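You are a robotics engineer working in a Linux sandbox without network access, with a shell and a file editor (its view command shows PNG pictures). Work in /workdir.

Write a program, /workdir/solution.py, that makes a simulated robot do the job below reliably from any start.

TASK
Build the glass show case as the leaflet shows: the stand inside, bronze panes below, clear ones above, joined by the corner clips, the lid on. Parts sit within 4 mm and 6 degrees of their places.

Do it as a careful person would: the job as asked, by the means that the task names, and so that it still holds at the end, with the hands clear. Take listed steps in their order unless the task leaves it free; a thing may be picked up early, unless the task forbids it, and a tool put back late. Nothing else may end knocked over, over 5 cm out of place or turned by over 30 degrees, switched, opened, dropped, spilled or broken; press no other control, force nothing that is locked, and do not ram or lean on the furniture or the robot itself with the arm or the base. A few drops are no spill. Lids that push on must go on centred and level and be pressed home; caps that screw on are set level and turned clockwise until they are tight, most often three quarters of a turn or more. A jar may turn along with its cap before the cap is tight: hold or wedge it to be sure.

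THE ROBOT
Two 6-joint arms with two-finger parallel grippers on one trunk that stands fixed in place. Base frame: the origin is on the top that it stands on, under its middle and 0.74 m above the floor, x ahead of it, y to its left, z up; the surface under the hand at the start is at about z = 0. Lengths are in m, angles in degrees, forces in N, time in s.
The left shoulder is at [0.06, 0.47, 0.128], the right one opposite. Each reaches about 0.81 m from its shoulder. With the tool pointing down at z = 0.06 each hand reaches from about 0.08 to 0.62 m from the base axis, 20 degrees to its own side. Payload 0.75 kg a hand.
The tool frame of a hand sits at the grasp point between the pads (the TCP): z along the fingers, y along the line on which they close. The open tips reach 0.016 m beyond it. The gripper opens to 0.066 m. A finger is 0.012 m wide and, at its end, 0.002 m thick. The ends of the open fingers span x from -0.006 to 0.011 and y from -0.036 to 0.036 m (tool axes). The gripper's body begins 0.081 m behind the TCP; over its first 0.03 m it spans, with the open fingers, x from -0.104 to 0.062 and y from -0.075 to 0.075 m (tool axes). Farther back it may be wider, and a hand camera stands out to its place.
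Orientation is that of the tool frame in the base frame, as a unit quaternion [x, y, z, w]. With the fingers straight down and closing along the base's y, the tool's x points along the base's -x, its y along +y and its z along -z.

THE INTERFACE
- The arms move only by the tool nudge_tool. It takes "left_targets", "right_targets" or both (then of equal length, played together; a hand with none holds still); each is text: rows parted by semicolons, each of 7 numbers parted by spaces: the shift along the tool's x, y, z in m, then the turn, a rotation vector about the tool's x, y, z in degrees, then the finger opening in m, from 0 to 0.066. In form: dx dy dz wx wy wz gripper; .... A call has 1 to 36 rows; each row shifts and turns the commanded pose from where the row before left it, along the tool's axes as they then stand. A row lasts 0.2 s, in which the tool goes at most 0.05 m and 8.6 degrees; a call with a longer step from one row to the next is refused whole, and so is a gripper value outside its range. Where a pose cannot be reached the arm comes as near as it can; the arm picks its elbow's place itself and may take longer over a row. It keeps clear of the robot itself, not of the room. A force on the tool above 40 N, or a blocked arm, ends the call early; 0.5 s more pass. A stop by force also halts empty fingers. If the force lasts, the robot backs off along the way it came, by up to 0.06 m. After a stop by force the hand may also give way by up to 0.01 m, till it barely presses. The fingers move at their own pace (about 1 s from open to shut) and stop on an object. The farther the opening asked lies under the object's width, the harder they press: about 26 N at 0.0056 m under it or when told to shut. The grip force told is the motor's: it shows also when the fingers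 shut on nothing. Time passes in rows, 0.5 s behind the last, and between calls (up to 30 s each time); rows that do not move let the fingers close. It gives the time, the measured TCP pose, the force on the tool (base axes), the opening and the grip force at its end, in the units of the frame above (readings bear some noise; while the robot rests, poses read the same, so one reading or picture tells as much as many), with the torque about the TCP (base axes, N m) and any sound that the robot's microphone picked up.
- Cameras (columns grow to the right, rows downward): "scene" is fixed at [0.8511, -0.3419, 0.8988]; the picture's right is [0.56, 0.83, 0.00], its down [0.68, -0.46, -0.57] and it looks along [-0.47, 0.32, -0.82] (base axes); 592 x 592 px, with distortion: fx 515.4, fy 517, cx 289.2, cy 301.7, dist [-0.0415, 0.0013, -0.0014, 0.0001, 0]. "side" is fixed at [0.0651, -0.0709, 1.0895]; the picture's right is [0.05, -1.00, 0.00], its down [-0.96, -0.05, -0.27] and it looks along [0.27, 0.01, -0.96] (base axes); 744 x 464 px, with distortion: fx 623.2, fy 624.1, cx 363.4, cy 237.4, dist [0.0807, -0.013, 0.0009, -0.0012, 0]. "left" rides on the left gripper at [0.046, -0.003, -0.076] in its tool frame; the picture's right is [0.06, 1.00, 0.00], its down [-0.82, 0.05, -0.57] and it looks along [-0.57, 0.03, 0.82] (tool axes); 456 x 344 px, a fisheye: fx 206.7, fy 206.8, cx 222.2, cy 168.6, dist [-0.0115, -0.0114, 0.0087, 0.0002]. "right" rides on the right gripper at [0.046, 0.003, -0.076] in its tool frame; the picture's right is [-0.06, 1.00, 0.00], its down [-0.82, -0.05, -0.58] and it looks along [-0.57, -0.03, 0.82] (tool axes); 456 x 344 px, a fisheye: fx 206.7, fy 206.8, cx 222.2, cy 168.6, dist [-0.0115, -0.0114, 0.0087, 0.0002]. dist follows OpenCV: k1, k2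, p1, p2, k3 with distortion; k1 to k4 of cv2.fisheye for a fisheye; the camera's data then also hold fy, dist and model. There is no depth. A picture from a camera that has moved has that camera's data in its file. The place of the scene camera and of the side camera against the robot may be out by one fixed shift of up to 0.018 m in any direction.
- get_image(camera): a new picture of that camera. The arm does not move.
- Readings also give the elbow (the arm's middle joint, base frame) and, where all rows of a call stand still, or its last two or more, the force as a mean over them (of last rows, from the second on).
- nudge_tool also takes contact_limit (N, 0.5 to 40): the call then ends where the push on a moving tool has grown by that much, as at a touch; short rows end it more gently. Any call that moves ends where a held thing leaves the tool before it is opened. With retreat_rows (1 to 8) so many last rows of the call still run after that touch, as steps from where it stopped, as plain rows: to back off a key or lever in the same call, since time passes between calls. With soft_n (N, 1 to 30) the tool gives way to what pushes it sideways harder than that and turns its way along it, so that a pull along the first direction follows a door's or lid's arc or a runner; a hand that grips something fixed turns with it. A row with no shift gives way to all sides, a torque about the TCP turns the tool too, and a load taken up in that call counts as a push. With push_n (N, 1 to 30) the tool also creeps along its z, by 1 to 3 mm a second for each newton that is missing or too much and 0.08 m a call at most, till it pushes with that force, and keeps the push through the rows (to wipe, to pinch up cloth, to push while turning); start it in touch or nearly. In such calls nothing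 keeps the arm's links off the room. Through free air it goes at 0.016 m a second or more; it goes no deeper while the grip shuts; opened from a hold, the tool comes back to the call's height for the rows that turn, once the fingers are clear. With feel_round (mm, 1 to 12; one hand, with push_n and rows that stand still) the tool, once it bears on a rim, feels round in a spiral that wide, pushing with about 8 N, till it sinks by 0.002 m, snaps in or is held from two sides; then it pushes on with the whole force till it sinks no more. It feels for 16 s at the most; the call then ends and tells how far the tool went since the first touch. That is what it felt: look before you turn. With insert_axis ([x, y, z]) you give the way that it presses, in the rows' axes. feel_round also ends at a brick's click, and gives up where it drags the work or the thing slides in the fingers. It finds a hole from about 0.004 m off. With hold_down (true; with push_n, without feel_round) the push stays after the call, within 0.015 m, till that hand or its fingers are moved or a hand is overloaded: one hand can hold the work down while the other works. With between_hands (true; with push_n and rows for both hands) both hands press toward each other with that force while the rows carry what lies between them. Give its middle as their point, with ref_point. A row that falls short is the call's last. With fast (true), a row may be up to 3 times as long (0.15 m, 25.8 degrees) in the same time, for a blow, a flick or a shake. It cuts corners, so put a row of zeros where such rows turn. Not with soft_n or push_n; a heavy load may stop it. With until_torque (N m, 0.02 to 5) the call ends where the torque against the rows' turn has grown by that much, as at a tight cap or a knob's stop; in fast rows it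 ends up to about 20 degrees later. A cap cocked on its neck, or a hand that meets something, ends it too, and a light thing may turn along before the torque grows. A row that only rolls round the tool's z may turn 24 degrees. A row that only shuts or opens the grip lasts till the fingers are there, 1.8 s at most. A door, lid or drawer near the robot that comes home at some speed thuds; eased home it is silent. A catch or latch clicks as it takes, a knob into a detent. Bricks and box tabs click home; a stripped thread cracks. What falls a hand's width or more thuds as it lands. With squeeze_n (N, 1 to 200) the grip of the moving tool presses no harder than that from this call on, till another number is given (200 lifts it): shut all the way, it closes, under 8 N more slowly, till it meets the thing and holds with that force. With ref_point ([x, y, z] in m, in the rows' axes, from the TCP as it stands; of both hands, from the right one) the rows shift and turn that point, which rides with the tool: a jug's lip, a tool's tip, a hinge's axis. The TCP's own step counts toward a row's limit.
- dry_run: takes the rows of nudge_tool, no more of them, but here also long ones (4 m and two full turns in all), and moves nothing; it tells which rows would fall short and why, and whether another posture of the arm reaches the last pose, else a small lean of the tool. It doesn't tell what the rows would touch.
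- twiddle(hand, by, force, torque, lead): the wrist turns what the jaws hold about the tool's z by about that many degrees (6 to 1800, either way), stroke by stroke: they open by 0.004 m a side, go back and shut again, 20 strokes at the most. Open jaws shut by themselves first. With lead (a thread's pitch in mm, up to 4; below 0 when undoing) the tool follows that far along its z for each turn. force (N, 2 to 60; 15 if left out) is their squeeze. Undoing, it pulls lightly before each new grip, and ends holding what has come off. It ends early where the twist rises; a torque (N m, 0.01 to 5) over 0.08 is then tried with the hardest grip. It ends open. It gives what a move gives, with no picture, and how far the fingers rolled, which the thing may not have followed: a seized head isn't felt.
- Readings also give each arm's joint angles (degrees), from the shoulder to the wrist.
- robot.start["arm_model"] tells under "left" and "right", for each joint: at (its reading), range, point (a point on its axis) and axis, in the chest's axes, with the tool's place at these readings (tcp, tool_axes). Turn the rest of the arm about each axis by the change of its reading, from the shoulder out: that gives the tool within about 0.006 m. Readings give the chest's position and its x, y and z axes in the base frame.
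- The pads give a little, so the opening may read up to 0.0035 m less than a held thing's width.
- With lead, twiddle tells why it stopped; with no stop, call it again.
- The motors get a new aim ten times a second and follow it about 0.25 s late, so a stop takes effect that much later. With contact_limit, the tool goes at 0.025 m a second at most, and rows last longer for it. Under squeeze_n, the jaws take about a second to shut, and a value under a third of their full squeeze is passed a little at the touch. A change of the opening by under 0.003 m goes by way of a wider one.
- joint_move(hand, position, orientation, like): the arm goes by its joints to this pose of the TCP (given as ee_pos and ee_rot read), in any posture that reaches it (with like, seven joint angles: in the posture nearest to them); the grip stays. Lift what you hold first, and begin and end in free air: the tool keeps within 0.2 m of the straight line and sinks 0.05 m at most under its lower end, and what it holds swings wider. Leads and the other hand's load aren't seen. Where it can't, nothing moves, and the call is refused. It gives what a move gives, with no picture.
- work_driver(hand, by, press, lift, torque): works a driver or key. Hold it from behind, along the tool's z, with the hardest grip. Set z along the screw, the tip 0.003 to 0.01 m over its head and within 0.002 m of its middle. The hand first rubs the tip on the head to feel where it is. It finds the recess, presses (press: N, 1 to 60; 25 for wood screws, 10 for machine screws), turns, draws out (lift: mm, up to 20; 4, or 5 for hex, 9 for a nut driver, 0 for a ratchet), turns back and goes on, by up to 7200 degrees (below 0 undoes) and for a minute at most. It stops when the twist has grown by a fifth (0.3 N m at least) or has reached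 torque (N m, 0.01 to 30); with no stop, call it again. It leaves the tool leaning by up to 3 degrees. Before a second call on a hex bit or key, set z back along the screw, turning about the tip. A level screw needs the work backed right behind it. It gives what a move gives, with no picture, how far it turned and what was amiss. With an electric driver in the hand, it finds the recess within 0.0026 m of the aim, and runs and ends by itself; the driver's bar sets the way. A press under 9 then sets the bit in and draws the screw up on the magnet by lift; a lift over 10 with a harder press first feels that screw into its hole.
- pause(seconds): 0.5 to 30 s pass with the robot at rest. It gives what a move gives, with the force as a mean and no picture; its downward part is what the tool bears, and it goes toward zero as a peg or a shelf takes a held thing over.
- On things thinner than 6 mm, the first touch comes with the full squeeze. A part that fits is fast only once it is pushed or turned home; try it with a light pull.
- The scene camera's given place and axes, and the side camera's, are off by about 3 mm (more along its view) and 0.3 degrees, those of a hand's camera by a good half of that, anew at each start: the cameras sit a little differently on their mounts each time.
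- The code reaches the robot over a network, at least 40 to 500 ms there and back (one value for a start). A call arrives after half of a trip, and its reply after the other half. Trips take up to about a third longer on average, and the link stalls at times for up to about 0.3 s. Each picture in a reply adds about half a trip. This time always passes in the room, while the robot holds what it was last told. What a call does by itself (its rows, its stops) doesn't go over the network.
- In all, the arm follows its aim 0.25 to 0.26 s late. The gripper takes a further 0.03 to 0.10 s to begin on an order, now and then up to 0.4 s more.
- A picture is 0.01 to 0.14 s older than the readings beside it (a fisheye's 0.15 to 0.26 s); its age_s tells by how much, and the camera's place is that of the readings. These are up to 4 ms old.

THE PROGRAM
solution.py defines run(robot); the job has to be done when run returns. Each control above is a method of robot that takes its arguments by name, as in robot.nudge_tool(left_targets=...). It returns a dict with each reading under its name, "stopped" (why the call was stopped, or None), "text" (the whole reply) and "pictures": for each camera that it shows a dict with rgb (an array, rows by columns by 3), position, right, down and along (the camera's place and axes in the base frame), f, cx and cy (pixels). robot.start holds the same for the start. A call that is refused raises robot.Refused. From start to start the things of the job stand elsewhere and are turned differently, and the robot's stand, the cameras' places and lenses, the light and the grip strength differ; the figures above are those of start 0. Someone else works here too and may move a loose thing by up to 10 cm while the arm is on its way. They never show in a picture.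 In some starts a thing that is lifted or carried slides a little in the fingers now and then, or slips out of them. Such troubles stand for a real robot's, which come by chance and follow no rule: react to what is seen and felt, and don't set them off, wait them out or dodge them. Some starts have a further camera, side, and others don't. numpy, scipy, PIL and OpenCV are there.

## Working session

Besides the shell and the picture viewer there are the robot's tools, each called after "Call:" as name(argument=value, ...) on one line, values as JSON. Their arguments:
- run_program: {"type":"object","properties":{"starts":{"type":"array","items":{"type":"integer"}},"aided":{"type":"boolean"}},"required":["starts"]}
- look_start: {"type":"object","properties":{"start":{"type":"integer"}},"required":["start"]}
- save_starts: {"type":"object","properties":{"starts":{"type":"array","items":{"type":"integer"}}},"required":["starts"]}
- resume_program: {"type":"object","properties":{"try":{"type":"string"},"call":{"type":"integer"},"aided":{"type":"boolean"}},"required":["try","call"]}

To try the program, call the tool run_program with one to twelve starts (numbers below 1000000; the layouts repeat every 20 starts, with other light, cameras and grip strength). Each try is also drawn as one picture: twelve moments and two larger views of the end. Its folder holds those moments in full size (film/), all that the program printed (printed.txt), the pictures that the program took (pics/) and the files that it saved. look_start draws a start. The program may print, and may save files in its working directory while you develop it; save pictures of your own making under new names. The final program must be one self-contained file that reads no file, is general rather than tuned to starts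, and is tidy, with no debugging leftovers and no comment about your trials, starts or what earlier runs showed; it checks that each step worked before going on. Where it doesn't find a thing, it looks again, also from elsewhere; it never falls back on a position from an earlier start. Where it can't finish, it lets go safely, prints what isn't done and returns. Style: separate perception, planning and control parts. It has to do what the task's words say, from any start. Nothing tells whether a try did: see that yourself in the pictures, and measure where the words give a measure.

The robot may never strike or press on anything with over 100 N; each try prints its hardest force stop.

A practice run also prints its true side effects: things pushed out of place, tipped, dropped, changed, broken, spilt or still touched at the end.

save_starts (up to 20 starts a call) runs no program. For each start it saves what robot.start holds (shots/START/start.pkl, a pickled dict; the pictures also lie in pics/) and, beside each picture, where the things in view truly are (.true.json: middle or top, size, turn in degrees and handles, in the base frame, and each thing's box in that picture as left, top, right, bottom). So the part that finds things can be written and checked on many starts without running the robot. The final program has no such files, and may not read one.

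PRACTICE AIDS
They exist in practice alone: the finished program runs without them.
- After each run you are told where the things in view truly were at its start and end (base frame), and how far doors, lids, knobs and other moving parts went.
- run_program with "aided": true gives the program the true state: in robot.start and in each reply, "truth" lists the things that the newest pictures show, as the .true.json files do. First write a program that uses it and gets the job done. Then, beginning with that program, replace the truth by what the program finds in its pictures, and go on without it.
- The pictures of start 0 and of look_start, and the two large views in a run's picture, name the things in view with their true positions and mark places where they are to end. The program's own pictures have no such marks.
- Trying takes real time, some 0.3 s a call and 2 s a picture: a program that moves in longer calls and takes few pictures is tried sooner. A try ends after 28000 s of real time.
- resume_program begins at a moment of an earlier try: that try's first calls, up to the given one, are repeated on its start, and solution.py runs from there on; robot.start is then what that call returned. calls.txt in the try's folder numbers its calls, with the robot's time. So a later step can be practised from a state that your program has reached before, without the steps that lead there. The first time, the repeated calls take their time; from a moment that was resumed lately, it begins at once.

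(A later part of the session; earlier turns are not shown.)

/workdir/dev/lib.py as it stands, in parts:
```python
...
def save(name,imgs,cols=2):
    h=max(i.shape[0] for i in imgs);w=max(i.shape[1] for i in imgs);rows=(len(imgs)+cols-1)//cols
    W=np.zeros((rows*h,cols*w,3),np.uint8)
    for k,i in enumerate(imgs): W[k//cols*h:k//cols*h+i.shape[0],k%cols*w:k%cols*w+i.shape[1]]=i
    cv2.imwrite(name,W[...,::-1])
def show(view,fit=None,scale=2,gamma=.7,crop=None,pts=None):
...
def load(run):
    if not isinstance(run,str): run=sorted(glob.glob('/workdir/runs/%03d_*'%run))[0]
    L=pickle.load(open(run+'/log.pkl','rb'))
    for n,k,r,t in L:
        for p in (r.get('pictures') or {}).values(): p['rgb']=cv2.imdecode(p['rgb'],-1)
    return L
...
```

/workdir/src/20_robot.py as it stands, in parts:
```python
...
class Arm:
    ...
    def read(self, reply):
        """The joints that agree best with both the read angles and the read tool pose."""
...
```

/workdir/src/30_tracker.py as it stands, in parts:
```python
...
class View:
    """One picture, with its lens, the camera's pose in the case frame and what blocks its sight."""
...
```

```bash
cd /workdir; cat src/30_tracker.py src/40_shapes.py
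```

```text
# ======================================================================================
# Perception: pictures, and fitting edge models to them
# ======================================================================================

class View:
    """One picture, with its lens, the camera's pose in the case frame and what blocks its sight."""

    def __init__(self, picture):
        self.rgb = np.asarray(picture["rgb"])[..., :3].astype(np.float32)
        self.smooth = cv2.GaussianBlur(self.rgb, (0, 0), 0.6)
        self.focal = np.array([picture["f"], picture.get("fy", picture["f"])], float)
        self.centre = np.array([picture["cx"], picture["cy"]], float)
        self.dist = np.r_[np.asarray(picture.get("dist", []), float), np.zeros(5)]
        self.fisheye = picture.get("model") == "fisheye"
        left, _, right = np.linalg.svd(np.array([picture["right"], picture["down"], picture["along"]], float).T)
        self.read_pose = frame(left @ right, picture["position"])
        self.pose = self.read_pose
        self.blockers = None
        self.neutral = np.zeros(3)

    def project(self, points, pose=None):
        pose = self.pose if pose is None else pose
        local = (points - pose[:3, 3]) @ pose[:3, :3]
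        k = self.dist
        if self.fisheye:
            radius = np.hypot(local[..., 0], local[..., 1]) + 1e-12
            angle = np.arctan2(radius, local[..., 2])
            a2 = np.minimum(angle ** 2, 1.5)
            bent = angle * (1 + a2 * (k[0] + a2 * (k[1] + a2 * (k[2] + a2 * k[3]))))
            flat = local[..., :2] * (bent / radius)[..., None]
        else:
            x, y = np.moveaxis(local[..., :2] / np.maximum(local[..., 2:], 1e-3), -1, 0)
            r2 = np.minimum(x * x + y * y, 1.5)
            gain = 1 + r2 * (k[0] + r2 * (k[1] + r2 * k[4]))
            flat = np.stack([x * gain + 2 * k[2] * x * y + k[3] * (r2 + 2 * x * x),
                             y * gain + 2 * k[3] * x * y + k[2] * (r2 + 2 * y * y)], -1)
        return flat * self.focal + self.centre

    def rays(self, pixels):
        """Unit lines of sight through pixels, in the case frame."""
        flat = (np.asarray(pixels, float) - self.centre) / self.focal
        bent = np.linalg.norm(flat, axis=-1) + 1e-12
        k, true = self.dist, bent
        for _ in range(5):
            a2 = np.minimum(true ** 2, 1.5)
            higher = k[2] + a2 * k[3] if self.fisheye else k[4]
            true = bent / (1 + a2 * (k[0] + a2 * (k[1] + a2 * higher)))
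        angle = true if self.fisheye else np.arctan(true)
        local = np.concatenate([flat * (np.sin(angle) / bent)[..., None], np.cos(angle)[..., None]], -1)
        return local @ self.pose[:3, :3].T

    def inside(self, pixels, margin=4):
        height, width = self.rgb.shape[:2]
        good = ((pixels >= margin) & (pixels <= np.array([width, height]) - 1 - margin)).all(-1)
        if self.fisheye:
            good &= np.linalg.norm(pixels - self.centre, axis=-1) < 0.49 * width - margin
        return good

    def sees(self, points, hiders=None, pose=None):
        """Which points are in the picture and hidden neither by the robot nor by the hiders."""
        pose = self.pose if pose is None else pose
        good = self.inside(self.project(points, pose))
        if self.blockers is not None:
            good[good] = ~self.blockers.hides(np.zeros(3), apply(inverse(pose), points[good]), 1.2 * MM)
        if hiders is not None:
            good[good] = ~hiders.hides(pose[:3, 3], points[good], -0.35 * MM)
        return good

    def eye(self, camera, pose):
        return Eye(apply(inverse(pose), camera[:3, 3]), 3.5 / self.focal[0])

    def tints(self, colours):
        """Colours freed of light and shade; zero for grey things."""
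        logs = np.log(colours + 10)
        return logs - logs.mean(-1, keepdims=True) - self.neutral

    def colours(self, pixels, image=None):
        image = self.smooth if image is None else image
        flat = np.asarray(pixels, np.float32).reshape(-1, 2)
        count = len(flat)
        grid = np.zeros((count // 1000 + 1, 1000, 2), np.float32)
        grid.reshape(-1, 2)[:count] = flat
        values = cv2.remap(image, grid, None, cv2.INTER_LINEAR, borderMode=cv2.BORDER_REPLICATE)
        return values.reshape(-1, *image.shape[2:])[:count].reshape(*np.shape(pixels)[:-1], *image.shape[2:])


ANY, BRIGHTER, GREENER, WARMER, MORE_COLOURFUL = np.eye(5)


class Marks:
    """Points on a shape's edges, each with the change of colour expected on crossing it outward."""

    def __init__(self, points, tangents, outward, contrast, weights):
        count = len(points)
        self.points, self.tangents, self.outward = (np.broadcast_to(v, (count, 3)) for v in (points, tangents, outward))
        self.contrast, self.weights = np.broadcast_to(contrast, (count, len(ANY))), np.broadcast_to(weights, count)

    def fields(self):
        return self.points, self.tangents, self.outward, self.contrast, self.weights

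    def __getitem__(self, chosen):
        return Marks(*(field[chosen] for field in self.fields()))

    def __add__(self, other):
        return Marks(*map(np.concatenate, zip(self.fields(), other.fields())))


class Eye:
    """A camera's place in a shape's frame; it lays marks on edges, evenly spread as it sees them."""

    def __init__(self, point, spacing):
        self.point, self.spacing = point, spacing

    def lines(self, ends, outward=EZ, contrast=ANY, weights=1.0):
        ends = np.reshape(ends, (-1, 2, 3))
        sight = ends - self.point
        swept = np.arccos(np.clip(unit(sight).prod(1).sum(1), -1, 1))
        counts = np.rint(swept / self.spacing).astype(int)
        line = np.repeat(np.arange(len(ends)), counts)
        angle = (np.arange(len(line)) - (np.cumsum(counts) - counts)[line] + 0.5) / counts[line] * swept[line]
        shares = np.linalg.norm(sight, axis=2)[line, ::-1] * np.sin(np.c_[swept[line] - angle, angle])
        marks = Marks(ends[:, 0], unit(ends[:, 1] - ends[:, 0]), outward, contrast, weights)[line]
        marks.points = np.einsum("ne,nei->ni", shares, ends[line]) / shares.sum(1, keepdims=True)
        return marks

    def circle(self, radius, height, contrast=ANY, weight=1.0):
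        count = 2 * np.pi * radius / np.linalg.norm(self.point - height * EZ) / self.spacing
        points = ring(radius, height, int(np.clip(count, 8, 80)))
        outward = unit(points * (1, 1, 0))
        return Marks(points, np.cross(EZ, outward), outward, contrast, weight)

    def outline(self, marks, body):
        """Those of the marks that have the body on one side and the background on the other."""
        sight = marks.points - self.point
        across = unit(np.cross(marks.tangents, sight))
        one, other = (body.hides(self.point, self.point + 3 * (sight + side * 0.45 * MM * across)) for side in (1, -1))
        marks.outward = across * np.where(one, -1, 1)[:, None]
        return marks[one != other]


class Probe:
    """The edges found in a picture across one shape's marks."""

    PEAKS = 4

    def __init__(self, view, camera, shape, pose, hiders, reach):
        self.view = view
        marks = shape.marks(view.eye(camera, pose))
        marks = marks[view.sees(apply(pose, marks.points), hiders, camera)]
        self.points, self.weights = marks.points, marks.weights
        self.pixels, along, out = (view.project(apply(pose, marks.points + 0.1 * MM * step), camera)
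                                   for step in (0, marks.tangents, marks.outward))
        along = unit(along - self.pixels)
        normals = along[:, ::-1] * (1, -1)
        self.normals = normals * np.where(((out - self.pixels) * normals).sum(1) < 0, -1, 1)[:, None]
        self.offsets, self.strengths = self.find_edges(along, marks.contrast, reach)

    def find_edges(self, along, contrast, reach):
        steps = np.arange(-reach - 2, reach + 3)
        line = self.pixels[:, None] + steps[:, None] * self.normals[:, None]
        profile = sum(self.view.colours(line + side * along[:, None]) for side in (-1.3, 0, 1.3)) / 3
        tints = self.view.tints(profile)
        hues = np.stack([tints[..., 1] - tints[..., 0], tints[..., 0] - tints[..., 2], np.linalg.norm(tints, axis=-1)], -1)
        slope = (profile[:, 2:] - profile[:, :-2]) / 2
        light = (profile[:, 2:] + profile[:, :-2]).mean(-1) / 2 + 30
        by_light = np.sqrt((slope ** 2).mean(-1)) * contrast[:, :1] + slope.mean(-1) * contrast[:, 1:2]
        by_hue = np.einsum("nsc,nc->ns", hues[:, 2:] - hues[:, :-2], contrast[:, 2:]) / 2
        response = (by_light + by_hue * light) * self.view.inside(line[:, 1:-1], 2)
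        before, middle, after = response[:, :-2], response[:, 1:-1], response[:, 2:]
        level = np.where((middle > before) & (middle >= after) & (middle > 0), middle / light[:, 1:-1], 0)
        places = steps[2:-2] + (before - after) / np.minimum(before - 2 * middle + after, -1e-6) / 2
        best = np.argsort(-level, axis=1)[:, :self.PEAKS + reach // 8]
        level = np.take_along_axis(level, best, 1)
        return np.clip(np.take_along_axis(places, best, 1), -99, 99), level ** 2 / (level ** 2 + 0.045 ** 2)

    def travel(self, camera, pose):
        """How far the marks move across their edges when camera and shape take these poses."""
        return ((self.view.project(apply(pose, self.points), camera) - self.pixels) * self.normals).sum(1)


class Fit:
    """Finds the parameters x (a priori standard normal) for which shapes lie on the edges in pictures.

    layout(x) lists (view, camera pose, shape, shape's pose); hiders(x) is the body that may hide marks.
    """

    CLUTTER = 0.15
    TRUST = 0.3

    def __init__(self, layout, size, hiders, reaches=(8, 3), tries=1500, start=None):
        self.x = np.zeros(size) if start is None else np.array(start, float)
        for index, reach in enumerate(reaches):
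            body = hiders(self.x)
            self.probes = [Probe(*item, body, reach) for item in layout(self.x)]
            self.offsets, self.strengths, self.weights = (
                np.concatenate([getattr(probe, name) for probe in self.probes])
                for name in ("offsets", "strengths", "weights"))
            self.slopes = np.stack([
                np.concatenate([probe.travel(camera, pose) for probe, (_, camera, _, pose)
                                in zip(self.probes, layout(self.x + step))]) / 0.01
                for step in 0.01 * np.eye(size)], 1)
            widths = [w for w in (8.0, 4.0, 2.5) if w < reach / 3] + [1.5, 1.1, 0.8, 0.7, 0.7]
            seeds = self.seeds(tries, reach, widths[0]) if index == 0 and tries else np.zeros((1, size))
            step = self.climb(seeds, widths)
            self.misses = self.offsets - (self.slopes @ step)[:, None]
            self.x = self.x + step
        self.covariance = np.linalg.inv(self.information + np.eye(size))

    def seeds(self, tries, reach, width):
        """The most promising of many steps drawn from the prior."""
        grid = np.arange(-reach - 4, reach + 5)
        table = (self.strengths[..., None] * np.exp(-0.5 * ((self.offsets[..., None] - grid) / width) ** 2)).sum(1)
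        table = (self.weights[:, None] * np.log(self.CLUTTER + np.minimum(table, 1))).astype(np.float32)
        random = np.random.default_rng(0)
        steps = random.normal(size=(tries, len(self.x))) * random.uniform(0.3, 1.4, (tries, 1))
        steps[0] = 0
        some = slice(None, None, len(table) // 400 + 1)
        cells = np.clip(np.rint(steps @ self.slopes[some].T).astype(int) - grid[0], 0, len(grid) - 1)
        scores = table[some][np.arange(cells.shape[1]), cells].sum(1)
        return steps[np.r_[0, np.argsort(-scores)[:11]]]

    def climb(self, steps, widths):
        """Improves each step while narrowing what counts as a hit; gives the best one."""
        for width in np.repeat(widths, 2):
            misses = self.offsets - (steps @ self.slopes.T)[..., None]
            hits = self.strengths * np.exp(-0.5 * (misses / width) ** 2)
            total = hits.sum(-1)
            scores = self.TRUST * np.log(self.CLUTTER + np.minimum(total, 1)) @ self.weights
            scores -= 0.5 * ((self.x + steps) ** 2).sum(1)
            share = self.TRUST * self.weights / (self.CLUTTER + total) / width ** 2
            information = (self.slopes.T * (share * total)[:, None]) @ self.slopes
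            pull = (share * (hits * misses).sum(-1)) @ self.slopes - self.x - steps
            steps = steps + np.linalg.solve(information + np.eye(len(self.x)), pull[..., None])[..., 0]
        best = scores.argmax()
        self.information, self.score = information[best], scores[best]
        return steps[best]

    def support(self, chosen=None):
        """The share of the chosen probes' marks that lie on an edge, and the number of these marks."""
        ends = np.cumsum([len(probe.points) for probe in self.probes])
        owner = np.searchsorted(ends, np.arange(ends[-1]), side="right")
        taken = self.weights * (1 if chosen is None else np.isin(owner, chosen))
        hit = (self.strengths * np.exp(-0.5 * (self.misses / 0.9) ** 2)).max(1, initial=0)
        return (taken @ hit) / (taken.sum() + 1e-9), taken.sum()


# ======================================================================================
# The things: their shapes (in mm), their edges as cameras see them, and how they can be held
# ======================================================================================

QUARTERS = [turn(EZ, k * np.pi / 2) for k in range(4)]
NORMALS = np.array([quarter[:3, 0] for quarter in QUARTERS])
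BOARD_TOP, PLINTH_TOP = 15 * MM, 43 * MM
WALL = 60 * MM


def square(reach, height, length=None):
    """The four sides of a square about the z axis, in the order of NORMALS."""
    length = reach if length is None else length
    return np.array([apply(quarter, [(reach, -length, height), (reach, length, height)]) for quarter in QUARTERS]) * MM


class Bench:
    """What stays put: the table, the board with the plinth and the racks, and the leaflet."""

    board = box((-135, 195), (-420, 420), (0, 15))
    plinth = box((-82, 82), (-82, 82), (15, 43))
    racks = union([box((-12, 149), (132 * side, 218 * side), (15, 31)) for side in (1, -1)])
    leaflet = box((205, 400), (-543, -117), (0, 268))
    table = box((-900, 900), (-1200, 1200), (-50, 0))
    hiders = union([board, plinth, racks])
    body = union([table, board, plinth, box((-97, 97), (-97, 97), (15, 25)), racks, leaflet])
    RIM = np.array([(195, -420, 15), (195, 420, 15), (-135, 420, 15), (-135, -420, 15)]) * MM

    def marks(self, eye):
        rim = np.stack([self.RIM, np.roll(self.RIM, -1, 0)], 1)
        toward = NORMALS @ eye.point
        far = toward < (self.RIM * NORMALS).sum(1)
        marks = eye.lines(rim[far], NORMALS[far], 0.6 * GREENER - 0.8 * BRIGHTER)
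        far, near = toward < 0.082, toward > 0.09
        marks += eye.lines(square(82, 43)[far], NORMALS[far], BRIGHTER)
        marks += eye.lines(square(82, 43)[near], NORMALS[near], ANY, 0.2)
        marks += eye.lines(square(82, 25, 56)[near], NORMALS[near], BRIGHTER, 0.2)
        marks += eye.lines(square(54.7, 43), NORMALS, -GREENER, 0.3)
        marks += eye.lines(square(64.6, 43, 55), NORMALS, BRIGHTER, 0.3)
        return marks + eye.circle(15.2 * MM, PLINTH_TOP, ANY, 0.5)


class Fingers:
    """The two edges of each finger that the hand's own camera sees against the background."""

    EDGES = np.array([[(-3.36, 0.46, 10.9), (-24.25, 6.26, -46.6)], [(8.36, 2.83, 14.4), (14.2, 15.1, -14.3)]]) * MM
    OUTWARD = np.array([(-1, -1, 0), (0, 1, 1)])

    def __init__(self, width):
        self.edges = self.EDGES + EY * width / 2

    def marks(self, eye):
        mirror = np.array([1, -1, 1])
        return eye.lines([self.edges, self.edges * mirror], np.r_[self.OUTWARD, self.OUTWARD * mirror], BRIGHTER)


class Pane:
    """Its origin is the middle of its lower edge, its y its normal."""

    body = box((-54.5, 54.5), (-2.5, 2.5), (0, 109))
    opaque = False

    def __init__(self, name, rim_contrast):
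        self.name, self.rim_contrast = name, rim_contrast

    def marks(self, eye):
        upright = shift(0, 0, 54.5 * MM) @ turn(EX, np.pi / 2)
        facing = NORMALS @ apply(inverse(upright), eye.point) > 54.5 * MM
        one, other = (eye.lines(apply(upright, square(54.5, 2.5 * side)), -side * EY, self.rim_contrast,
                                np.where(facing, 0.5, 0.25)) for side in (1, -1))
        return one + other


BENCH = Bench()
BRONZE = Pane("bronze pane", BRIGHTER)
CLEAR = Pane("clear pane", -0.7 * GREENER + 0.3 * BRIGHTER)
RACK_SLOTS = [(shape, shift((5 + 42 * index) * MM, side * 175 * MM, BOARD_TOP) @ turn(EZ, np.pi / 2))
              for shape, side in ((BRONZE, 1), (CLEAR, -1)) for index in range(4)]
```

```bash
cd /workdir; cat src/50_world.py src/60_planning.py src/70_control.py
```

```text
# ======================================================================================
# Perception: what is where
# ======================================================================================

class Trouble(Exception):
    """A step could not be done as planned."""


class Part:
    """One piece of the case; place is None until it is built in."""

    def __init__(self, shape, pose):
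        self.shape, self.pose = shape, pose
        self.place, self.untouched = None, not shape.opaque

    def body(self):
        return self.shape.body.at(self.pose)


class World:
    def __init__(self, base):
        self.base = base
        self.parts = [Part(shape, pose) for shape, pose in RACK_SLOTS]
        self.unexplored = [box((-300, 400), (-700, 700), (0, 75))]

    def obstacles(self, without=()):
        parts = [part.body() for part in self.parts if part not in without]
        return union([BENCH.body, TRUNK.at(self.base)] + parts + self.unexplored)

    def hiders(self, without=()):
        parts = [part.body() for part in self.parts if part.shape.opaque and part not in without]
        return union([BENCH.hiders, TRUNK.at(self.base)] + parts)


def find_base(view):
    """The robot's base frame within the case frame, from where the tan board lies on the green table; or None."""
    cell, half = 0.004, 0.48
    x, y = np.meshgrid(np.arange(-0.45, 1.15, cell), np.arange(-0.85, 0.85, cell), indexing="ij")
    pixels = view.project(np.stack([x, y, np.full(x.shape, BOARD_TOP)], -1), view.read_pose)
    tints = view.tints(view.colours(pixels))
    tan = (tints[..., 0] - tints[..., 2] > 0.3) & (tints[..., 0] > tints[..., 1] + 0.04)
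    green = tints[..., 1] > tints[..., 0] + 0.04
    evidence = ((tan * 1.0 - green) * view.inside(pixels)).astype(np.float32)
    grid = np.stack(np.meshgrid(*[np.arange(-half, half, cell)] * 2, [0.0], indexing="ij"), -1)[:, :, 0]
    matches = []
    for yaw in np.arange(-44, 45, 2) * DEG:
        u, v, _ = np.moveaxis(grid @ rot(EZ, yaw), -1, 0)
        outside = np.maximum(np.abs(u - 0.03) - 0.165, np.abs(v) - 0.42)
        felt = np.maximum(np.abs(u), np.abs(v)) < 0.055
        template = ((outside < 0) * 1.0 - (outside >= 0) * (outside < 0.04) - 2.0 * felt).astype(np.float32)
        _, score, _, (column, row) = cv2.minMaxLoc(cv2.matchTemplate(evidence, template, cv2.TM_CCORR))
        matches.append((score / np.abs(template).sum(), x[row, 0] + half, y[0, column] + half, yaw))
    _, case_x, case_y, yaw = max(matches)
    base = inverse(shift(case_x, case_y, 0) @ turn(EZ, yaw))
    spread = np.r_[np.full(3, 12 * MM), 0.4 * DEG, 0.4 * DEG, 1.2 * DEG]
    fit = Fit(lambda x: [(view, motion(x * spread) @ base @ view.read_pose, BENCH, np.eye(4))], 6,
              lambda x: BENCH.hiders, (20, 6, 3), 3000)
    view.pose = motion(fit.x * spread) @ base @ view.read_pose
    step = fit.x * spread * (1, 1, 0, 0, 0, 1)
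    return motion(step) @ base if fit.support()[0] > 0.3 else None


class Sight:
    """Takes pictures, works out where each was taken from, and so calibrates the arms."""

    VIEW_NOISE = np.repeat([0.5 * MM, 0.1 * DEG], 3)
    SEAT_NOISE = np.repeat([0.2 * MM, 0.03 * DEG], 3)

    def __init__(self, robot, world, hands):
        self.robot, self.world, self.hands = robot, world, hands

    def look(self, hand):
        """A picture from a hand's camera; view.located tells whether the bench was recognised in it."""
        view = View(self.robot.get_image(camera=hand.side)["pictures"][hand.side])
        if hand.part is None and hand.width > 0.02:
            self.find_seat(hand, view)
        model = hand.model
        view.pose, spread, gain = model.expect(lambda x: model.camera(hand.joints, x), self.VIEW_NOISE)
        others = [other.outline() for other in self.hands if other is not hand]
        own = union([fingers(round(hand.width / MM)), RAIL]).at(inverse(model.seat()))
        view.blockers = union([own] + [body.at(inverse(view.pose)) for body in others])
        held = [other.part for other in self.hands]
        landmarks = [(BENCH, np.eye(4))] + [(part.shape, part.pose) for part in self.world.parts
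                                            if part.untouched and part not in held]
        hiders = self.world.hiders()
        doubt = view.focal[0] * np.sqrt((spread[:3] ** 2).sum() / 0.2 ** 2 + (spread[3:] ** 2).sum())
        reaches = (int(min(2 * doubt, 50)), 9, 3) if doubt > 6 else (7, 3)
        fit = Fit(lambda x: [(view, view.pose @ motion(spread @ x), *mark) for mark in landmarks], 6,
                  lambda x: hiders, reaches, 20000 if doubt > 6 else 600)
        support, count = fit.support()
        view.located = support > 0.45 and count > (100 if doubt > 6 else 15)
        note("look", view, fit, doubt, support, count)
        if view.located:
            view.pose = view.pose @ motion(spread @ fit.x)
            model.learn(gain, fit)
        return view

    def find_seat(self, hand, view):
        model, shape = hand.model, Fingers(hand.width)
        seat, spread, gain = model.expect(model.seat, self.SEAT_NOISE)
        fit = Fit(lambda x: [(view, seat @ motion(spread @ x), shape, np.eye(4))], 6, lambda x: None,
                  (14, 4) if np.abs(spread).max() > 1.2 * MM else (4,), 600)
        if fit.support()[0] > 0.6:
            model.learn(gain, fit)


# ======================================================================================
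# Planning: postures and routes
# ======================================================================================

JOINT_TRAVEL = np.array([0.45, 0.45, 0.35, 0.2, 0.25, 0.12])
EASY_LOW, EASY_HIGH = np.radians([-150, -95, 27, -160, 16, -166]), np.radians([150, 65, 165, 160, 119, 166])


def posture(hand, tool):
    """The joints for a tool pose, if they keep clear of the arm's limits and singularities; else None."""
    joints = hand.model.solve(tool)
    return joints if joints is not None and (joints > EASY_LOW).all() and (joints < EASY_HIGH).all() else None


def travel(one, other):
    return np.linalg.norm((one - other) * JOINT_TRAVEL, axis=-1)


class Room:
    """The free space for one hand, at one finger opening and with one load, among fixed obstacles."""

    MARGIN = 18 * MM

    def __init__(self, hand, obstacles, width, load=None):
        self.hand, self.obstacles, self.width, self.load = hand, obstacles, width, load

    def gaps(self, joints):
        """The distances of the arm's and the load's pieces from the obstacles and from the arm itself."""
        links = self.hand.model.links(joints)
        moving = outline(links, self.width)
        tip = union([FRONT] + ([] if self.load is None else [self.load])).at(links[6])
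        if self.load is not None:
            moving = union([moving, self.load.at(links[6])])
        limbs = union([TURRET.at(links[0])] + [limb.at(links[index]) for index, limb in LIMBS])
        return np.r_[moving.gaps(self.obstacles).ravel(), tip.gaps(limbs).ravel()]

    def clearance(self, joints):
        return self.gaps(joints).min()

    def route(self, start, goal):
        """Joint waypoints from start to goal, by way of a lazily checked road map; None if there is no way."""
        ends = np.minimum(self.gaps(start), self.gaps(goal))
        needed = np.minimum(self.MARGIN, ends - 0.25 * np.abs(ends) - 0.5 * MM)
        downs = np.array([self.hand.arm.tool(joints)[2, :3] for joints in (start, goal)])
        swing = np.arccos(np.clip(downs[0] @ downs[1], -1, 1)) + 50 * DEG

        def free(joints):
            down = self.hand.arm.tool(joints)[2, :3]
            steady = self.load is None or np.arccos(np.clip(downs @ down, -1, 1)).sum() < swing
            return steady and (self.gaps(joints) > needed).all()

        def passable(one, other):
            count = int(travel(one, other) / 0.012) + 2
            shares = sorted(range(1, count), key=lambda k: -(k & -k))
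            return all(free(one + (other - one) * share / count) for share in shares)

        if passable(start, goal):
            return [goal]
        nodes = np.array([start, goal] + [joints for joints in self.waypoints(start, goal) if free(joints)])
        lengths = travel(nodes[:, None], nodes) + 0.05
        checked = np.zeros(lengths.shape, bool)
        while True:
            before = dijkstra(lengths, indices=1, return_predecessors=True)[1]
            if before[0] < 0:
                return None
            path = [0]
            while path[-1] != 1:
                path.append(before[path[-1]])
            for one, other in zip(path, path[1:]):
                if not checked[one, other] and not passable(nodes[one], nodes[other]):
                    lengths[one, other] = lengths[other, one] = 0
                    break
                checked[one, other] = checked[other, one] = True
            else:
                return list(nodes[path[1:]])

    def waypoints(self, start, goal):
        """Postures above and nearer to the shoulder than those on the direct way."""
        model = self.hand.model
        shoulder = apply(model.base(), self.hand.arm.shoulder)
        for share in (0, 1, 0.5, 0.25, 0.75):
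            tool = model.tool(start + share * (goal - start))
            inward = unit((shoulder - tool[:3, 3]) * (1, 1, 0))
            for rise, pull in itertools.product((0, 0.04, 0.09, 0.15, 0.23), (0, 0.06, 0.14, 0.24)):
                joints = posture(self.hand, shift(*(rise * EZ + pull * inward)) @ tool)
                if joints is not None and rise + pull > 0:
                    yield joints


def tool_looking(eye, target, roll):
    """The tool pose whose camera lies at eye and sees the target just beyond the fingertips."""
    along = unit(target - eye)
    side = unit(np.cross(along, EZ + 0.01 * EX))
    rotation = np.c_[np.cross(side, along), side, along] @ rot(EZ, roll) @ rot(EY, 17 * DEG)
    return frame(rotation, eye) @ shift(-0.0465, 0, 0.0764)


def vantages(hand, target, distances, elevations, turns=16, rolls=(0, 90, 180, 270)):
    """Postures from which the hand's camera looks at the target."""
    for distance, elevation, k, roll in itertools.product(distances, elevations, range(turns), rolls):
        eye = target + distance * rot(EZ, 2 * np.pi * k / turns) @ rot(EY, -elevation * DEG) @ EX
        joints = posture(hand, tool_looking(eye, target, roll * DEG))
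        if joints is not None:
            yield joints


# ======================================================================================
# Control
# ======================================================================================

class Hand:
    """One arm with its gripper: sends it along joint paths, making up for sag and friction."""

    FRICTION = np.radians([0.13, 0.95, 0.45, 0.18, 0.2, 0.2])
    SAG = np.radians([0, 0.16, 0.13, 0.5, 0.2, 0.5])
    GIVE = 1 / np.array([43, 265, 227, 10.4, 37, 10.4])

    def __init__(self, robot, side, base, hands):
        self.robot, self.side, self.hands = robot, side, hands
        self.arm = Arm(side, robot.start)
        self.model = Calibration(self.arm, base)
        self.part = self.hold = None
        self.read(robot.start)
        self.aim, self.opening = self.joints, WIDE_OPEN
        self.heading, self.bias = np.zeros(6), np.zeros(6)

    def read(self, reply):
        self.joints, self.width = self.arm.read(reply), reply[self.side + "_width"]
        if self.part is not None:
            self.part.pose = self.tool() @ self.hold

    def tool(self):
        return self.model.tool(self.joints)

    def outline(self):
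        links = self.model.links(self.joints)
        return union([outline(links, self.width), TURRET.at(links[0])])

    def sag(self, joints):
        return self.SAG * self.arm.weight(joints) + self.bias

    def take_reply(self, reply):
        for hand in self.hands:
            hand.read(reply)

    def synchronise(self):
        """Sets the commanded pose, which the rows build on, to a known one where the hand stands."""
        aim = self.joints - self.sag(self.joints)
        pose = self.arm.tool(aim)
        like = np.insert(np.degrees(aim * self.arm.signs), 2, 0)
        self.take_reply(self.robot.joint_move(hand=self.side, position=pose[:3, 3].tolist(), like=like.tolist(),
                                              orientation=Rotation.from_matrix(pose[:3, :3]).as_quat().tolist()))
        self.aim, self.heading = aim, np.zeros(6)

    def send(self, aims):
        """Plays one row for each aim. Gives the reason if the robot stopped short."""
        for first in range(0, len(aims), 36):
            poses = [self.arm.tool(aim) for aim in [self.aim] + aims[first:first + 36]]
            steps = [motion_of(inverse(one) @ other) / np.repeat([1, DEG], 3) for one, other in zip(poses, poses[1:])]
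            rows = "; ".join(" ".join(f"{value:.7f}" for value in [*step, self.opening]) for step in steps)
            reply = self.robot.nudge_tool(**{self.side + "_targets": rows})
            self.aim = aims[first:first + 36][-1]
            self.take_reply(reply)
            if reply["stopped"] or "out of reach" in reply["text"]:
                self.synchronise()
                return reply["stopped"] or "out of reach"
        return None

    def follow(self, waypoints, speed=1.0, rest=1):
        """Goes through joint waypoints, easing in and out at each."""
        path = [self.joints]
        for waypoint in waypoints:
            path += self.leg(path[-1], waypoint, speed)
        aims, start = [], self.joints
        for before, joints in zip(path, path[1:]):
            self.heading = np.clip(self.heading + (joints - before) / (0.06 * DEG), -1, 1)
            aims.append(joints - self.sag(joints) + self.heading * self.FRICTION)
        return self.send(aims + aims[-1:] * rest)

    def leg(self, start, end, speed):
        """Rows between two postures that keep well within what a row may move."""
        count = 1
        while True:
            shares = np.linspace(0, 1, count + 1)
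            shares = shares - 0.6 * np.sin(2 * np.pi * shares) / (2 * np.pi) * min(1, 6 / count)
            path = [start + share * (end - start) for share in shares]
            poses = [self.arm.tool(joints) for joints in path]
            steps = np.array([offset(one, other) for one, other in zip(poses, poses[1:])])
            excess = (np.linalg.norm(steps.reshape(-1, 2, 3), axis=2) / (0.032, 6.2 * DEG)).max() / speed
            if excess <= 1:
                return path[1:]
            count = max(count + 1, int(count * excess))

    def set_opening(self, opening, rows=1):
        self.opening = float(np.clip(opening, 0, WIDE_OPEN))
        return self.send([self.aim] * rows)
```

```bash
cd /workdir; cat dev/lib.py dev/logger.py dev/x2.py; cat dev/t5.py | head -80; ls shots/0 shots/0/pics; cat shots/0/pics/*scene*.true.json | head -80
```

```text
import os; os.environ["OMP_NUM_THREADS"]="1"; os.environ["OPENBLAS_NUM_THREADS"]="1"
import glob,pickle,time,sys
for f in sorted(glob.glob('/workdir/src/*.py')): exec(compile(open(f).read(),f,'exec'))
np.set_printoptions(precision=2,suppress=True,linewidth=170)
def save(name,imgs,cols=2):
    h=max(i.shape[0] for i in imgs);w=max(i.shape[1] for i in imgs);rows=(len(imgs)+cols-1)//cols
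    W=np.zeros((rows*h,cols*w,3),np.uint8)
    for k,i in enumerate(imgs): W[k//cols*h:k//cols*h+i.shape[0],k%cols*w:k%cols*w+i.shape[1]]=i
    cv2.imwrite(name,W[...,::-1])
def show(view,fit=None,scale=2,gamma=.7,crop=None,pts=None):
    img=cv2.resize((255*(view.rgb/255)**gamma).astype(np.uint8),None,fx=scale,fy=scale,interpolation=cv2.INTER_CUBIC)
    def dot(u,col):
        u=(u+.5)*scale-.5
        if np.abs(u).max()<5000: cv2.circle(img,(int(u[0]*16),int(u[1]*16)),14 if scale>1.5 else 9,col,-1,cv2.LINE_AA,4)
    if fit is not None:
        k=0
        for p in fit.probes:
            n=len(p.points)
            if p.view is view:
                mv=(fit.offsets-fit.misses)[k:k+n,0]; hit=(fit.strengths*np.exp(-.5*(fit.misses/.9)**2))[k:k+n].max(1,initial=0)
                for u,h in zip(p.pixels+mv[:,None]*p.normals,hit): dot(u,(0,80,255) if h>.4 else (255,0,0))
            k+=n
    if pts is not None:
        for u in view.project(pts): dot(u,(255,0,255))
    if crop is not None:
        x0,y0,x1,y1=[int(c*scale) for c in crop]; img=img[max(y0,0):y1,max(x0,0):x1]
    return img
def tool_of(r,h): return frame(Rotation.from_quat(r[h+'_ee_rot']).as_matrix(),r[h+'_ee_pos'])

def load(run):
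    if not isinstance(run,str): run=sorted(glob.glob('/workdir/runs/%03d_*'%run))[0]
    L=pickle.load(open(run+'/log.pkl','rb'))
    for n,k,r,t in L:
        for p in (r.get('pictures') or {}).values(): p['rgb']=cv2.imdecode(p['rgb'],-1)
    return L
def rectify(v,T,us,vs,step,grid,gamma=.5):
    a,b=np.meshgrid(np.arange(*us,step),np.arange(*vs,step));u=v.project(apply(T,np.stack([a,b,a*0],-1)*MM))
    im=(255*(v.colours(u,v.rgb)/255)**gamma*v.inside(u,0)[...,None]).astype(np.uint8)
    for g in range(-2000,2000,grid):
        if us[0]<=g<us[1]: c=int((g-us[0])/step);im[::4,c]=(255,0,0);cv2.putText(im,str(g),(c+1,10),0,.35,(255,0,0))
        if vs[0]<=g<vs[1]: c=int((g-vs[0])/step);im[c,::4]=(255,0,0);cv2.putText(im,str(g),(0,c-1),0,.35,(255,0,0))
    return im


# ---- development only ----
import pickle, time, traceback, sys
np.set_printoptions(precision=2, suppress=True, linewidth=170)
def _pack(r):
    r = dict(r)
    if r.get('pictures'):
        r['pictures'] = {c: dict(p, rgb=cv2.imencode('.png', np.asarray(p['rgb']))[1]) for c, p in r['pictures'].items()}
    return r
class Logged:
    def __init__(s, robot):
        s._r = robot; s.start = robot.start; s.Refused = robot.Refused; s.log = [('start', {}, _pack(robot.start), 0)]; s.truth = robot.start.get('truth')
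    def __getattr__(s, name):
        def call(**kw):
            t = time.time(); r = getattr(s._r, name)(**kw); s.log.append((name, kw, _pack(r), time.time() - t))
            if r.get('truth'): s.truth = r['truth']
            return r
        return call
    def save(s): pickle.dump(s.log, open('log.pkl', 'wb'))
_run = run
def run(robot):
    global ROBOT
    ROBOT = r = Logged(robot); t = time.time()
    try: _run(r)
    except Exception: traceback.print_exc(file=sys.stdout)
    finally:
        r.save(); print('calls', len(r.log) - 1, 'real %.0f in calls %.0f' % (time.time() - t, sum(l[3] for l in r.log)))
def note(*a):
    if a[0]=='look': print('look',a[1].located,'doubt %.1f sup %.2f n %d'%a[3:],a[2].x)
def run(robot):
    base=find_base(View(robot.start['pictures']['scene']));w=World(base);hands=[];hands+=[Hand(robot,h,base,hands) for h in SIDES];S=Sight(robot,w,hands)
    L,R=hands;rng=np.random.default_rng(0);shots=[]
    def room(h): return Room(h,union([w.obstacles(),[o for o in hands if o is not h][0].outline()]),h.width)
    def go(h,q,rest=2):
        r=room(h).route(h.joints,q)
        if r is None: print('no route');return False
        s=h.follow(r,rest=rest)
        if s: print('stopped',s)
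        return True
    def see(h,target,tag,dist,el,n,clear=.025):
        rm=room(h);c=[q for q in vantages(h,np.array(target),dist,el) if rm.clearance(q)>clear];print(tag,len(c))
        seen=[]
        for i in range(n):
            if not c: break
            q=max(c,key=lambda q:min([travel(q,s) for s in seen]+[.35])-.5*travel(q,h.joints))
            c=[k for k in c if k is not q];seen.append(q)
            if go(h,q):
                v=S.look(h);shots.append((tag,h.side,len(robot.log)-1,v.pose,[o.model.links(o.joints) for o in hands]))
    for h in hands: h.synchronise();S.look(h)
    see(R,(0,-.15,.03),'cal',(.25,),(50,70),3)
    w.unexplored=[box((-100,400),(250,600),(0,50)),box((-80,200),(-550,-290),(0,60))]
    see(R,(.059,-.406,.035),'lid',(.17,.22),(25,35,45),3,.02)
    see(L,(0,.1,.03),'cal',(.25,),(50,70),2)
    q=posture(L,shift(0,.02,.2)@turn(EZ,-90*DEG)@frame(np.diag([-1.,1,-1]))@turn(EY,-20*DEG));go(L,q)
    for k in range(3):
        q2=q.copy();q2[5]+=k*90*DEG*np.sign(-q[5]);q2[5]=np.clip(q2[5],-2.8,2.8);go(L,q2)
        see(R,apply(L.tool(),(0,0,-.06)),'hand',(.27,),(0,15),1,.04)
    see(R,(.059,-.406,.035),'lid',(.2,),(70,),1,.02)
    pickle.dump(shots,open('shots.pkl','wb'))
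    T=shift(0,-.06,.175)@frame(np.diag([-1.,1,-1]))@turn(EY,-40*DEG);q=posture(L,T);go(L,q)
    key=apply(inverse(T),T[:3,3]-.1*EZ);data=[];send=L.send
    o=[]
    for k in range(14): send([L.aim+np.r_[0,0,0,0,0,.12*DEG]]);o.append(L.joints[5]/DEG)
    print('roll',np.diff(o));o=[]
    for k in range(14): send([L.aim+np.r_[.04*DEG,0,0,0,0,0]]);o.append(L.joints[0]/DEG)
    print('waist',np.diff(o))
    def dither(aims):
        aims=aims+aims[-1:]*2;n=len(aims)
        return send([a+np.r_[0,0,0,0,0,(n-1-i)%2*1.6*DEG] for i,a in enumerate(aims)])
    def jm(aims):
        pose=L.arm.tool(aims[-1]);L.take_reply(robot.joint_move(hand='left',position=pose[:3,3].tolist(),like=np.insert(np.degrees(aims[-1]*L.arm.signs),2,0).tolist(),orientation=Rotation.from_matrix(pose[:3,:3]).as_quat().tolist()));L.aim=aims[-1]
    for name,f in(('dither',dither),('jm',jm)):
      L.send=f;E=[]
      for k in range(8):
        G=shift(*rng.uniform(-.004,.004,3))@T;o=[]
        for it in range(3):
            if it==2: G=shift(0,0,-.006)@G
            q=L.model.solve(G);j0=L.joints;L.follow([q],rest=0);e=(apply(L.tool(),key)-apply(G,key))/MM;o.append(e);data.append((k,it,q,j0,L.joints,L.aim,L.heading,e))
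        E.append(o)
      print(name,np.mean(E,0).ravel(),np.std(E,0).ravel())
    pickle.dump(data,open('servo.pkl','wb'))
exec(open('dev/lib.py').read())
from scipy.optimize import least_squares
d=pickle.load(open('runs/004_start0/log.pkl','rb'))
def model(p):
    a,L,h,m,s,c,w=p
    E=[];S=[box((-a,a),(-a,a),(-h,h))]
    for sw in (lambda x,y,z:(x,y,z),lambda x,y,z:(y,x,z)):
        for sg in(1,-1):
            prof=[(a,h),(m,h),(s,h-c),(s,c-h),(m,-h),(a,-h)]
            S.append(Solid([sw(x,sg*n,z) for x in(a-1e-4,L) for n,z in prof]))
            for i,(n,z) in enumerate(prof):
                E.append((sw(a,sg*n,z),sw(L,sg*n,z)))
                n2,z2=prof[(i+1)%6]
                if i==2:
                    E.append((sw(L,sg*s,h-c),sw(L,sg*s,w)));E.append((sw(L,sg*s,c-h),sw(L,sg*s,-w)))
                else: E.append((sw(L,sg*n,z),sw(L,sg*n2,z2)))
            E.append((sw(L,-s,sg*w),sw(L,s,sg*w)))
            for z in (w,-w):E.append((sw(a,sg*s,z),sw(L,sg*s,z)))
            E.append((sw(-a,-a,sg*h),sw(a,-a,sg*h)));E.append((sw(a,-m,sg*h),sw(a,m,sg*h)))
        S.append(Solid([sw(*q) for q in corners((a-1e-4,L),(-s-1e-4,s+1e-4),(-w,w))]))
    E+= [((-a,-a,-h),(-a,-a,h)),((a,a,-h),(a,a,h))]
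    return np.array(E),S
class Sh:
    def __init__(s,p): s.E,s.S=model(p)
    def marks(s,eye):
        m=Marks.join([line_marks(a,b,np.cross(b-a,a-eye)/np.linalg.norm(np.cross(b-a,a-eye)),ANY,eye) for a,b in s.E])
        g=np.ones(len(m.points),bool)
        for so in s.S: g&=~so.hides(eye,m.points,-.05*MM)
        return m[g]
p0=np.array([5.5,23.5,15.5,4.7,3,5,1])*MM
sh=Sh(p0);ims=[];out=[]
for k,p in enumerate(d['pics']):
    v=View(p['p']);best=None
    for q in ([0,1,2,3] if k==0 else [qq]):
        P=shift(.347,.368,.0305)@turn(EZ,(16+90*q)*DEG)@shift(-.009,-.009,0)
        S=np.r_[[5*MM]*3,[3*DEG]*3]
        f=Fit(lambda x:[(v,v.pose,sh,nudged(P,x*S))],6,lambda x:[],(24,6,3),20000)
        if best is None or f.score>best[0].score: best=f,nudged(P,f.x*S),q
    f,P,qq=best;out.append((v,P));print(k,qq,f.support(),f.x)
    u=v.project(apply(P,[[.009,.009,0]]))[0]
    ims.append(show(v,f,4,.8,crop=(u[0]-50,u[1]-45,u[0]+50,u[1]+45)))
save('v/a.png',ims,4)
pickle.dump([o[1] for o in out],open('dev/clipP.pkl','wb'))
shots/0:
pics
start.pkl

shots/0/pics:
000_left.json
000_left.png
000_left.true.json
000_right.json
000_right.png
000_right.true.json
000_scene.json
000_scene.png
000_scene.true.json
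000_side.json
000_side.png
000_side.true.json
{"time_s": 0.0, "things": [{"name": "display stand", "centre": [0.546, 0.351, 0.019], "size": [0.044, 0.044, 0.068], "yaw": 83.0, "tilt": 83, "foot_top_z": [-0.016, 0.054], "box": [462, 276, 498, 308]}, {"name": "case lid", "centre": [0.364, -0.406, 0.037], "size": [0.152, 0.152, 0.043], "yaw": -104.0, "tilt": 0, "foot_top_z": [0.015, 0.058], "box": [57, 361, 156, 465]}, {"name": "bronze pane", "centre": [0.31, 0.175, 0.07], "size": [0.109, 0.005, 0.109], "yaw": -90.0, "tilt": 0, "foot_top_z": [0.015, 0.124], "box": [324, 211, 370, 267]}, {"name": "clear pane", "centre": [0.31, -0.175, 0.07], "size": [0.109, 0.005, 0.109], "yaw": -90.0, "tilt": 0, "foot_top_z": [0.015, 0.124], "box": [170, 286, 229, 345]}, {"name": "corner clip", "centre": [0.347, 0.368, 0.031], "size": [0.029, 0.029, 0.031], "yaw": 16.0, "tilt": 0, "foot_top_z": [0.015, 0.046], "box": [415, 214, 432, 237]}, {"name": "bronze pane", "centre": [0.352, 0.175, 0.07], "size": [0.109, 0.005, 0.109], "yaw": -90.0, "tilt": 0, "foot_top_z": [0.015, 0.124], "box": [335, 223, 384, 280]}, {"name": "clear pane", "centre": [0.352, -0.175, 0.07], "size": [0.109, 0.005, 0.109], "yaw": -90.0, "tilt": 0, "foot_top_z": [0.015, 0.124], "box": [181, 302, 240, 362]}, {"name": "corner clip", "centre": [0.307, 0.288, 0.031], "size": [0.029, 0.029, 0.031], "yaw": 73.0, "tilt": 0, "foot_top_z": [0.015, 0.046], "box": [375, 219, 393, 238]}, {"name": "bronze pane", "centre": [0.394, 0.175, 0.07], "size": [0.109, 0.005, 0.109], "yaw": -90.0, "tilt": 0, "foot_top_z": [0.015, 0.124], "box": [347, 236, 397, 293]}, {"name": "clear pane", "centre": [0.394, -0.175, 0.07], "size": [0.109, 0.005, 0.109], "yaw": -90.0, "tilt": 0, "foot_top_z": [0.015, 0.124], "box": [192, 318, 251, 377]}, {"name":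 "corner clip", "centre": [0.425, 0.382, 0.031], "size": [0.029, 0.029, 0.031], "yaw": 103.0, "tilt": 0, "foot_top_z": [0.015, 0.046], "box": [439, 234, 461, 253]}, {"name": "bronze pane", "centre": [0.436, 0.175, 0.07], "size": [0.109, 0.005, 0.109], "yaw": -90.0, "tilt": 0, "foot_top_z": [0.015, 0.124], "box": [360, 249, 411, 308]}, {"name": "clear pane", "centre": [0.436, -0.175, 0.07], "size": [0.109, 0.005, 0.109], "yaw": -90.0, "tilt": 0, "foot_top_z": [0.015, 0.124], "box": [204, 335, 262, 394]}, {"name": "corner clip", "centre": [0.389, 0.308, 0.031], "size": [0.029, 0.029, 0.031], "yaw": -12.0, "tilt": 0, "foot_top_z": [0.015, 0.046], "box": [409, 237, 425, 260]}, {"name": "case plinth", "centre": [0.305, 0.0, 0.029], "size": [0.164, 0.164, 0.028], "yaw": -90.0, "tilt": 0, "foot_top_z": [0.015, 0.043], "box": [223, 241, 332, 337]}, {"name": "show case job board", "centre": [0.335, 0.0, 0.016], "size": [0.84, 0.33, 0.031], "yaw": -90.0, "tilt": 0, "foot_top_z": [0.0, 0.031], "box": [63, 179, 484, 482]}]}
```

View /workdir/start0/pics/000_scene.png

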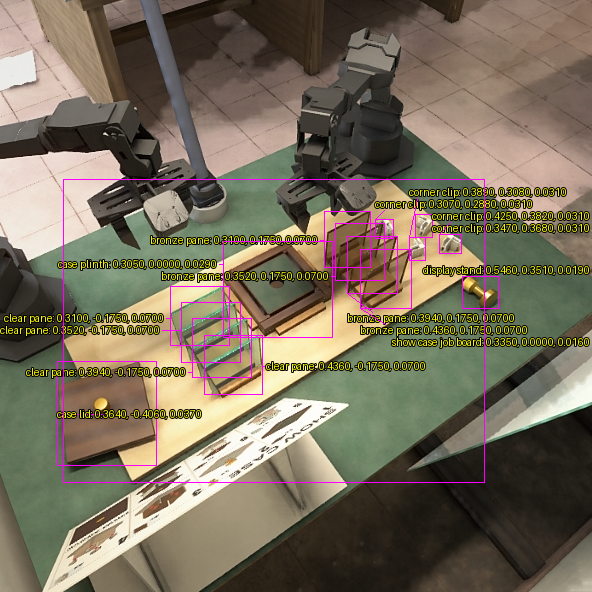

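```bash
cd /workdir; cat > dev/t10.py <<'E'
exec(open('dev/lib.py').read())
ims=[]
for run in (7,8):
    L=load(run);d=sorted(glob.glob('runs/%03d_*'%run))[0]
    for tag,side,i,pose,links in pickle.load(open(d+'/shots.pkl','rb')):
        print(run,tag,side,i,pose[:3,3]*1000)
        if tag in('stand','lid','plinth'):
            v=View(L[i][2]['pictures'][side]);ims.append(show(v,None,1,.7))
save('v/a.png',ims,4)
E
python3 dev/t10.py
```

```text
7 lid right 6 [ -73.91 -404.95  144.34]
7 lid right 8 [ -99.57 -467.83  179.37]
7 lid right 10 [-119.58 -478.54  145.46]
7 lid right 12 [ -62.96 -455.    143.57]
7 cal left 14 [-62.43 160.01 264.06]
7 cal left 16 [-63.15 249.5  218.98]
7 cal left 18 [-59.46 253.31 218.45]
7 cal left 21 [-146.46  162.53  219.94]
7 stand left 23 [128.19 301.71 122.78]
7 stand left 25 [262.91 372.08 177.5 ]
7 stand left 27 [211.73 349.17 179.89]
7 stand left 29 [266.5  363.99 176.25]
7 plinth left 31 [ 11.91  11.14 200.8 ]
7 plinth left 33 [-23.91  50.02 159.82]
7 plinth left 35 [-11.79  -1.93 198.38]
7 lid right 41 [   8.26 -459.38  228.51]
8 cal right 6 [ -63.42 -212.3   263.79]
8 cal right 8 [   1.12 -242.45  266.98]
8 cal right 10 [ -62.43 -306.64  223.75]
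8 lid right 13 [-103.05 -391.22  171.94]
8 lid right 15 [ -54.32 -450.86  155.1 ]
8 lid right 17 [ -61.87 -404.25  154.34]
8 cal left 19 [-61.82 160.04 263.06]
8 cal left 21 [-63.26 249.21 220.11]
8 hand right 25 [-102.49 -199.74  323.85]
8 hand right 28 [-103.57 -201.04  323.77]
8 hand right 31 [-101.86 -199.86  323.11]
8 lid right 33 [  -9.71 -407.31  220.87]
```

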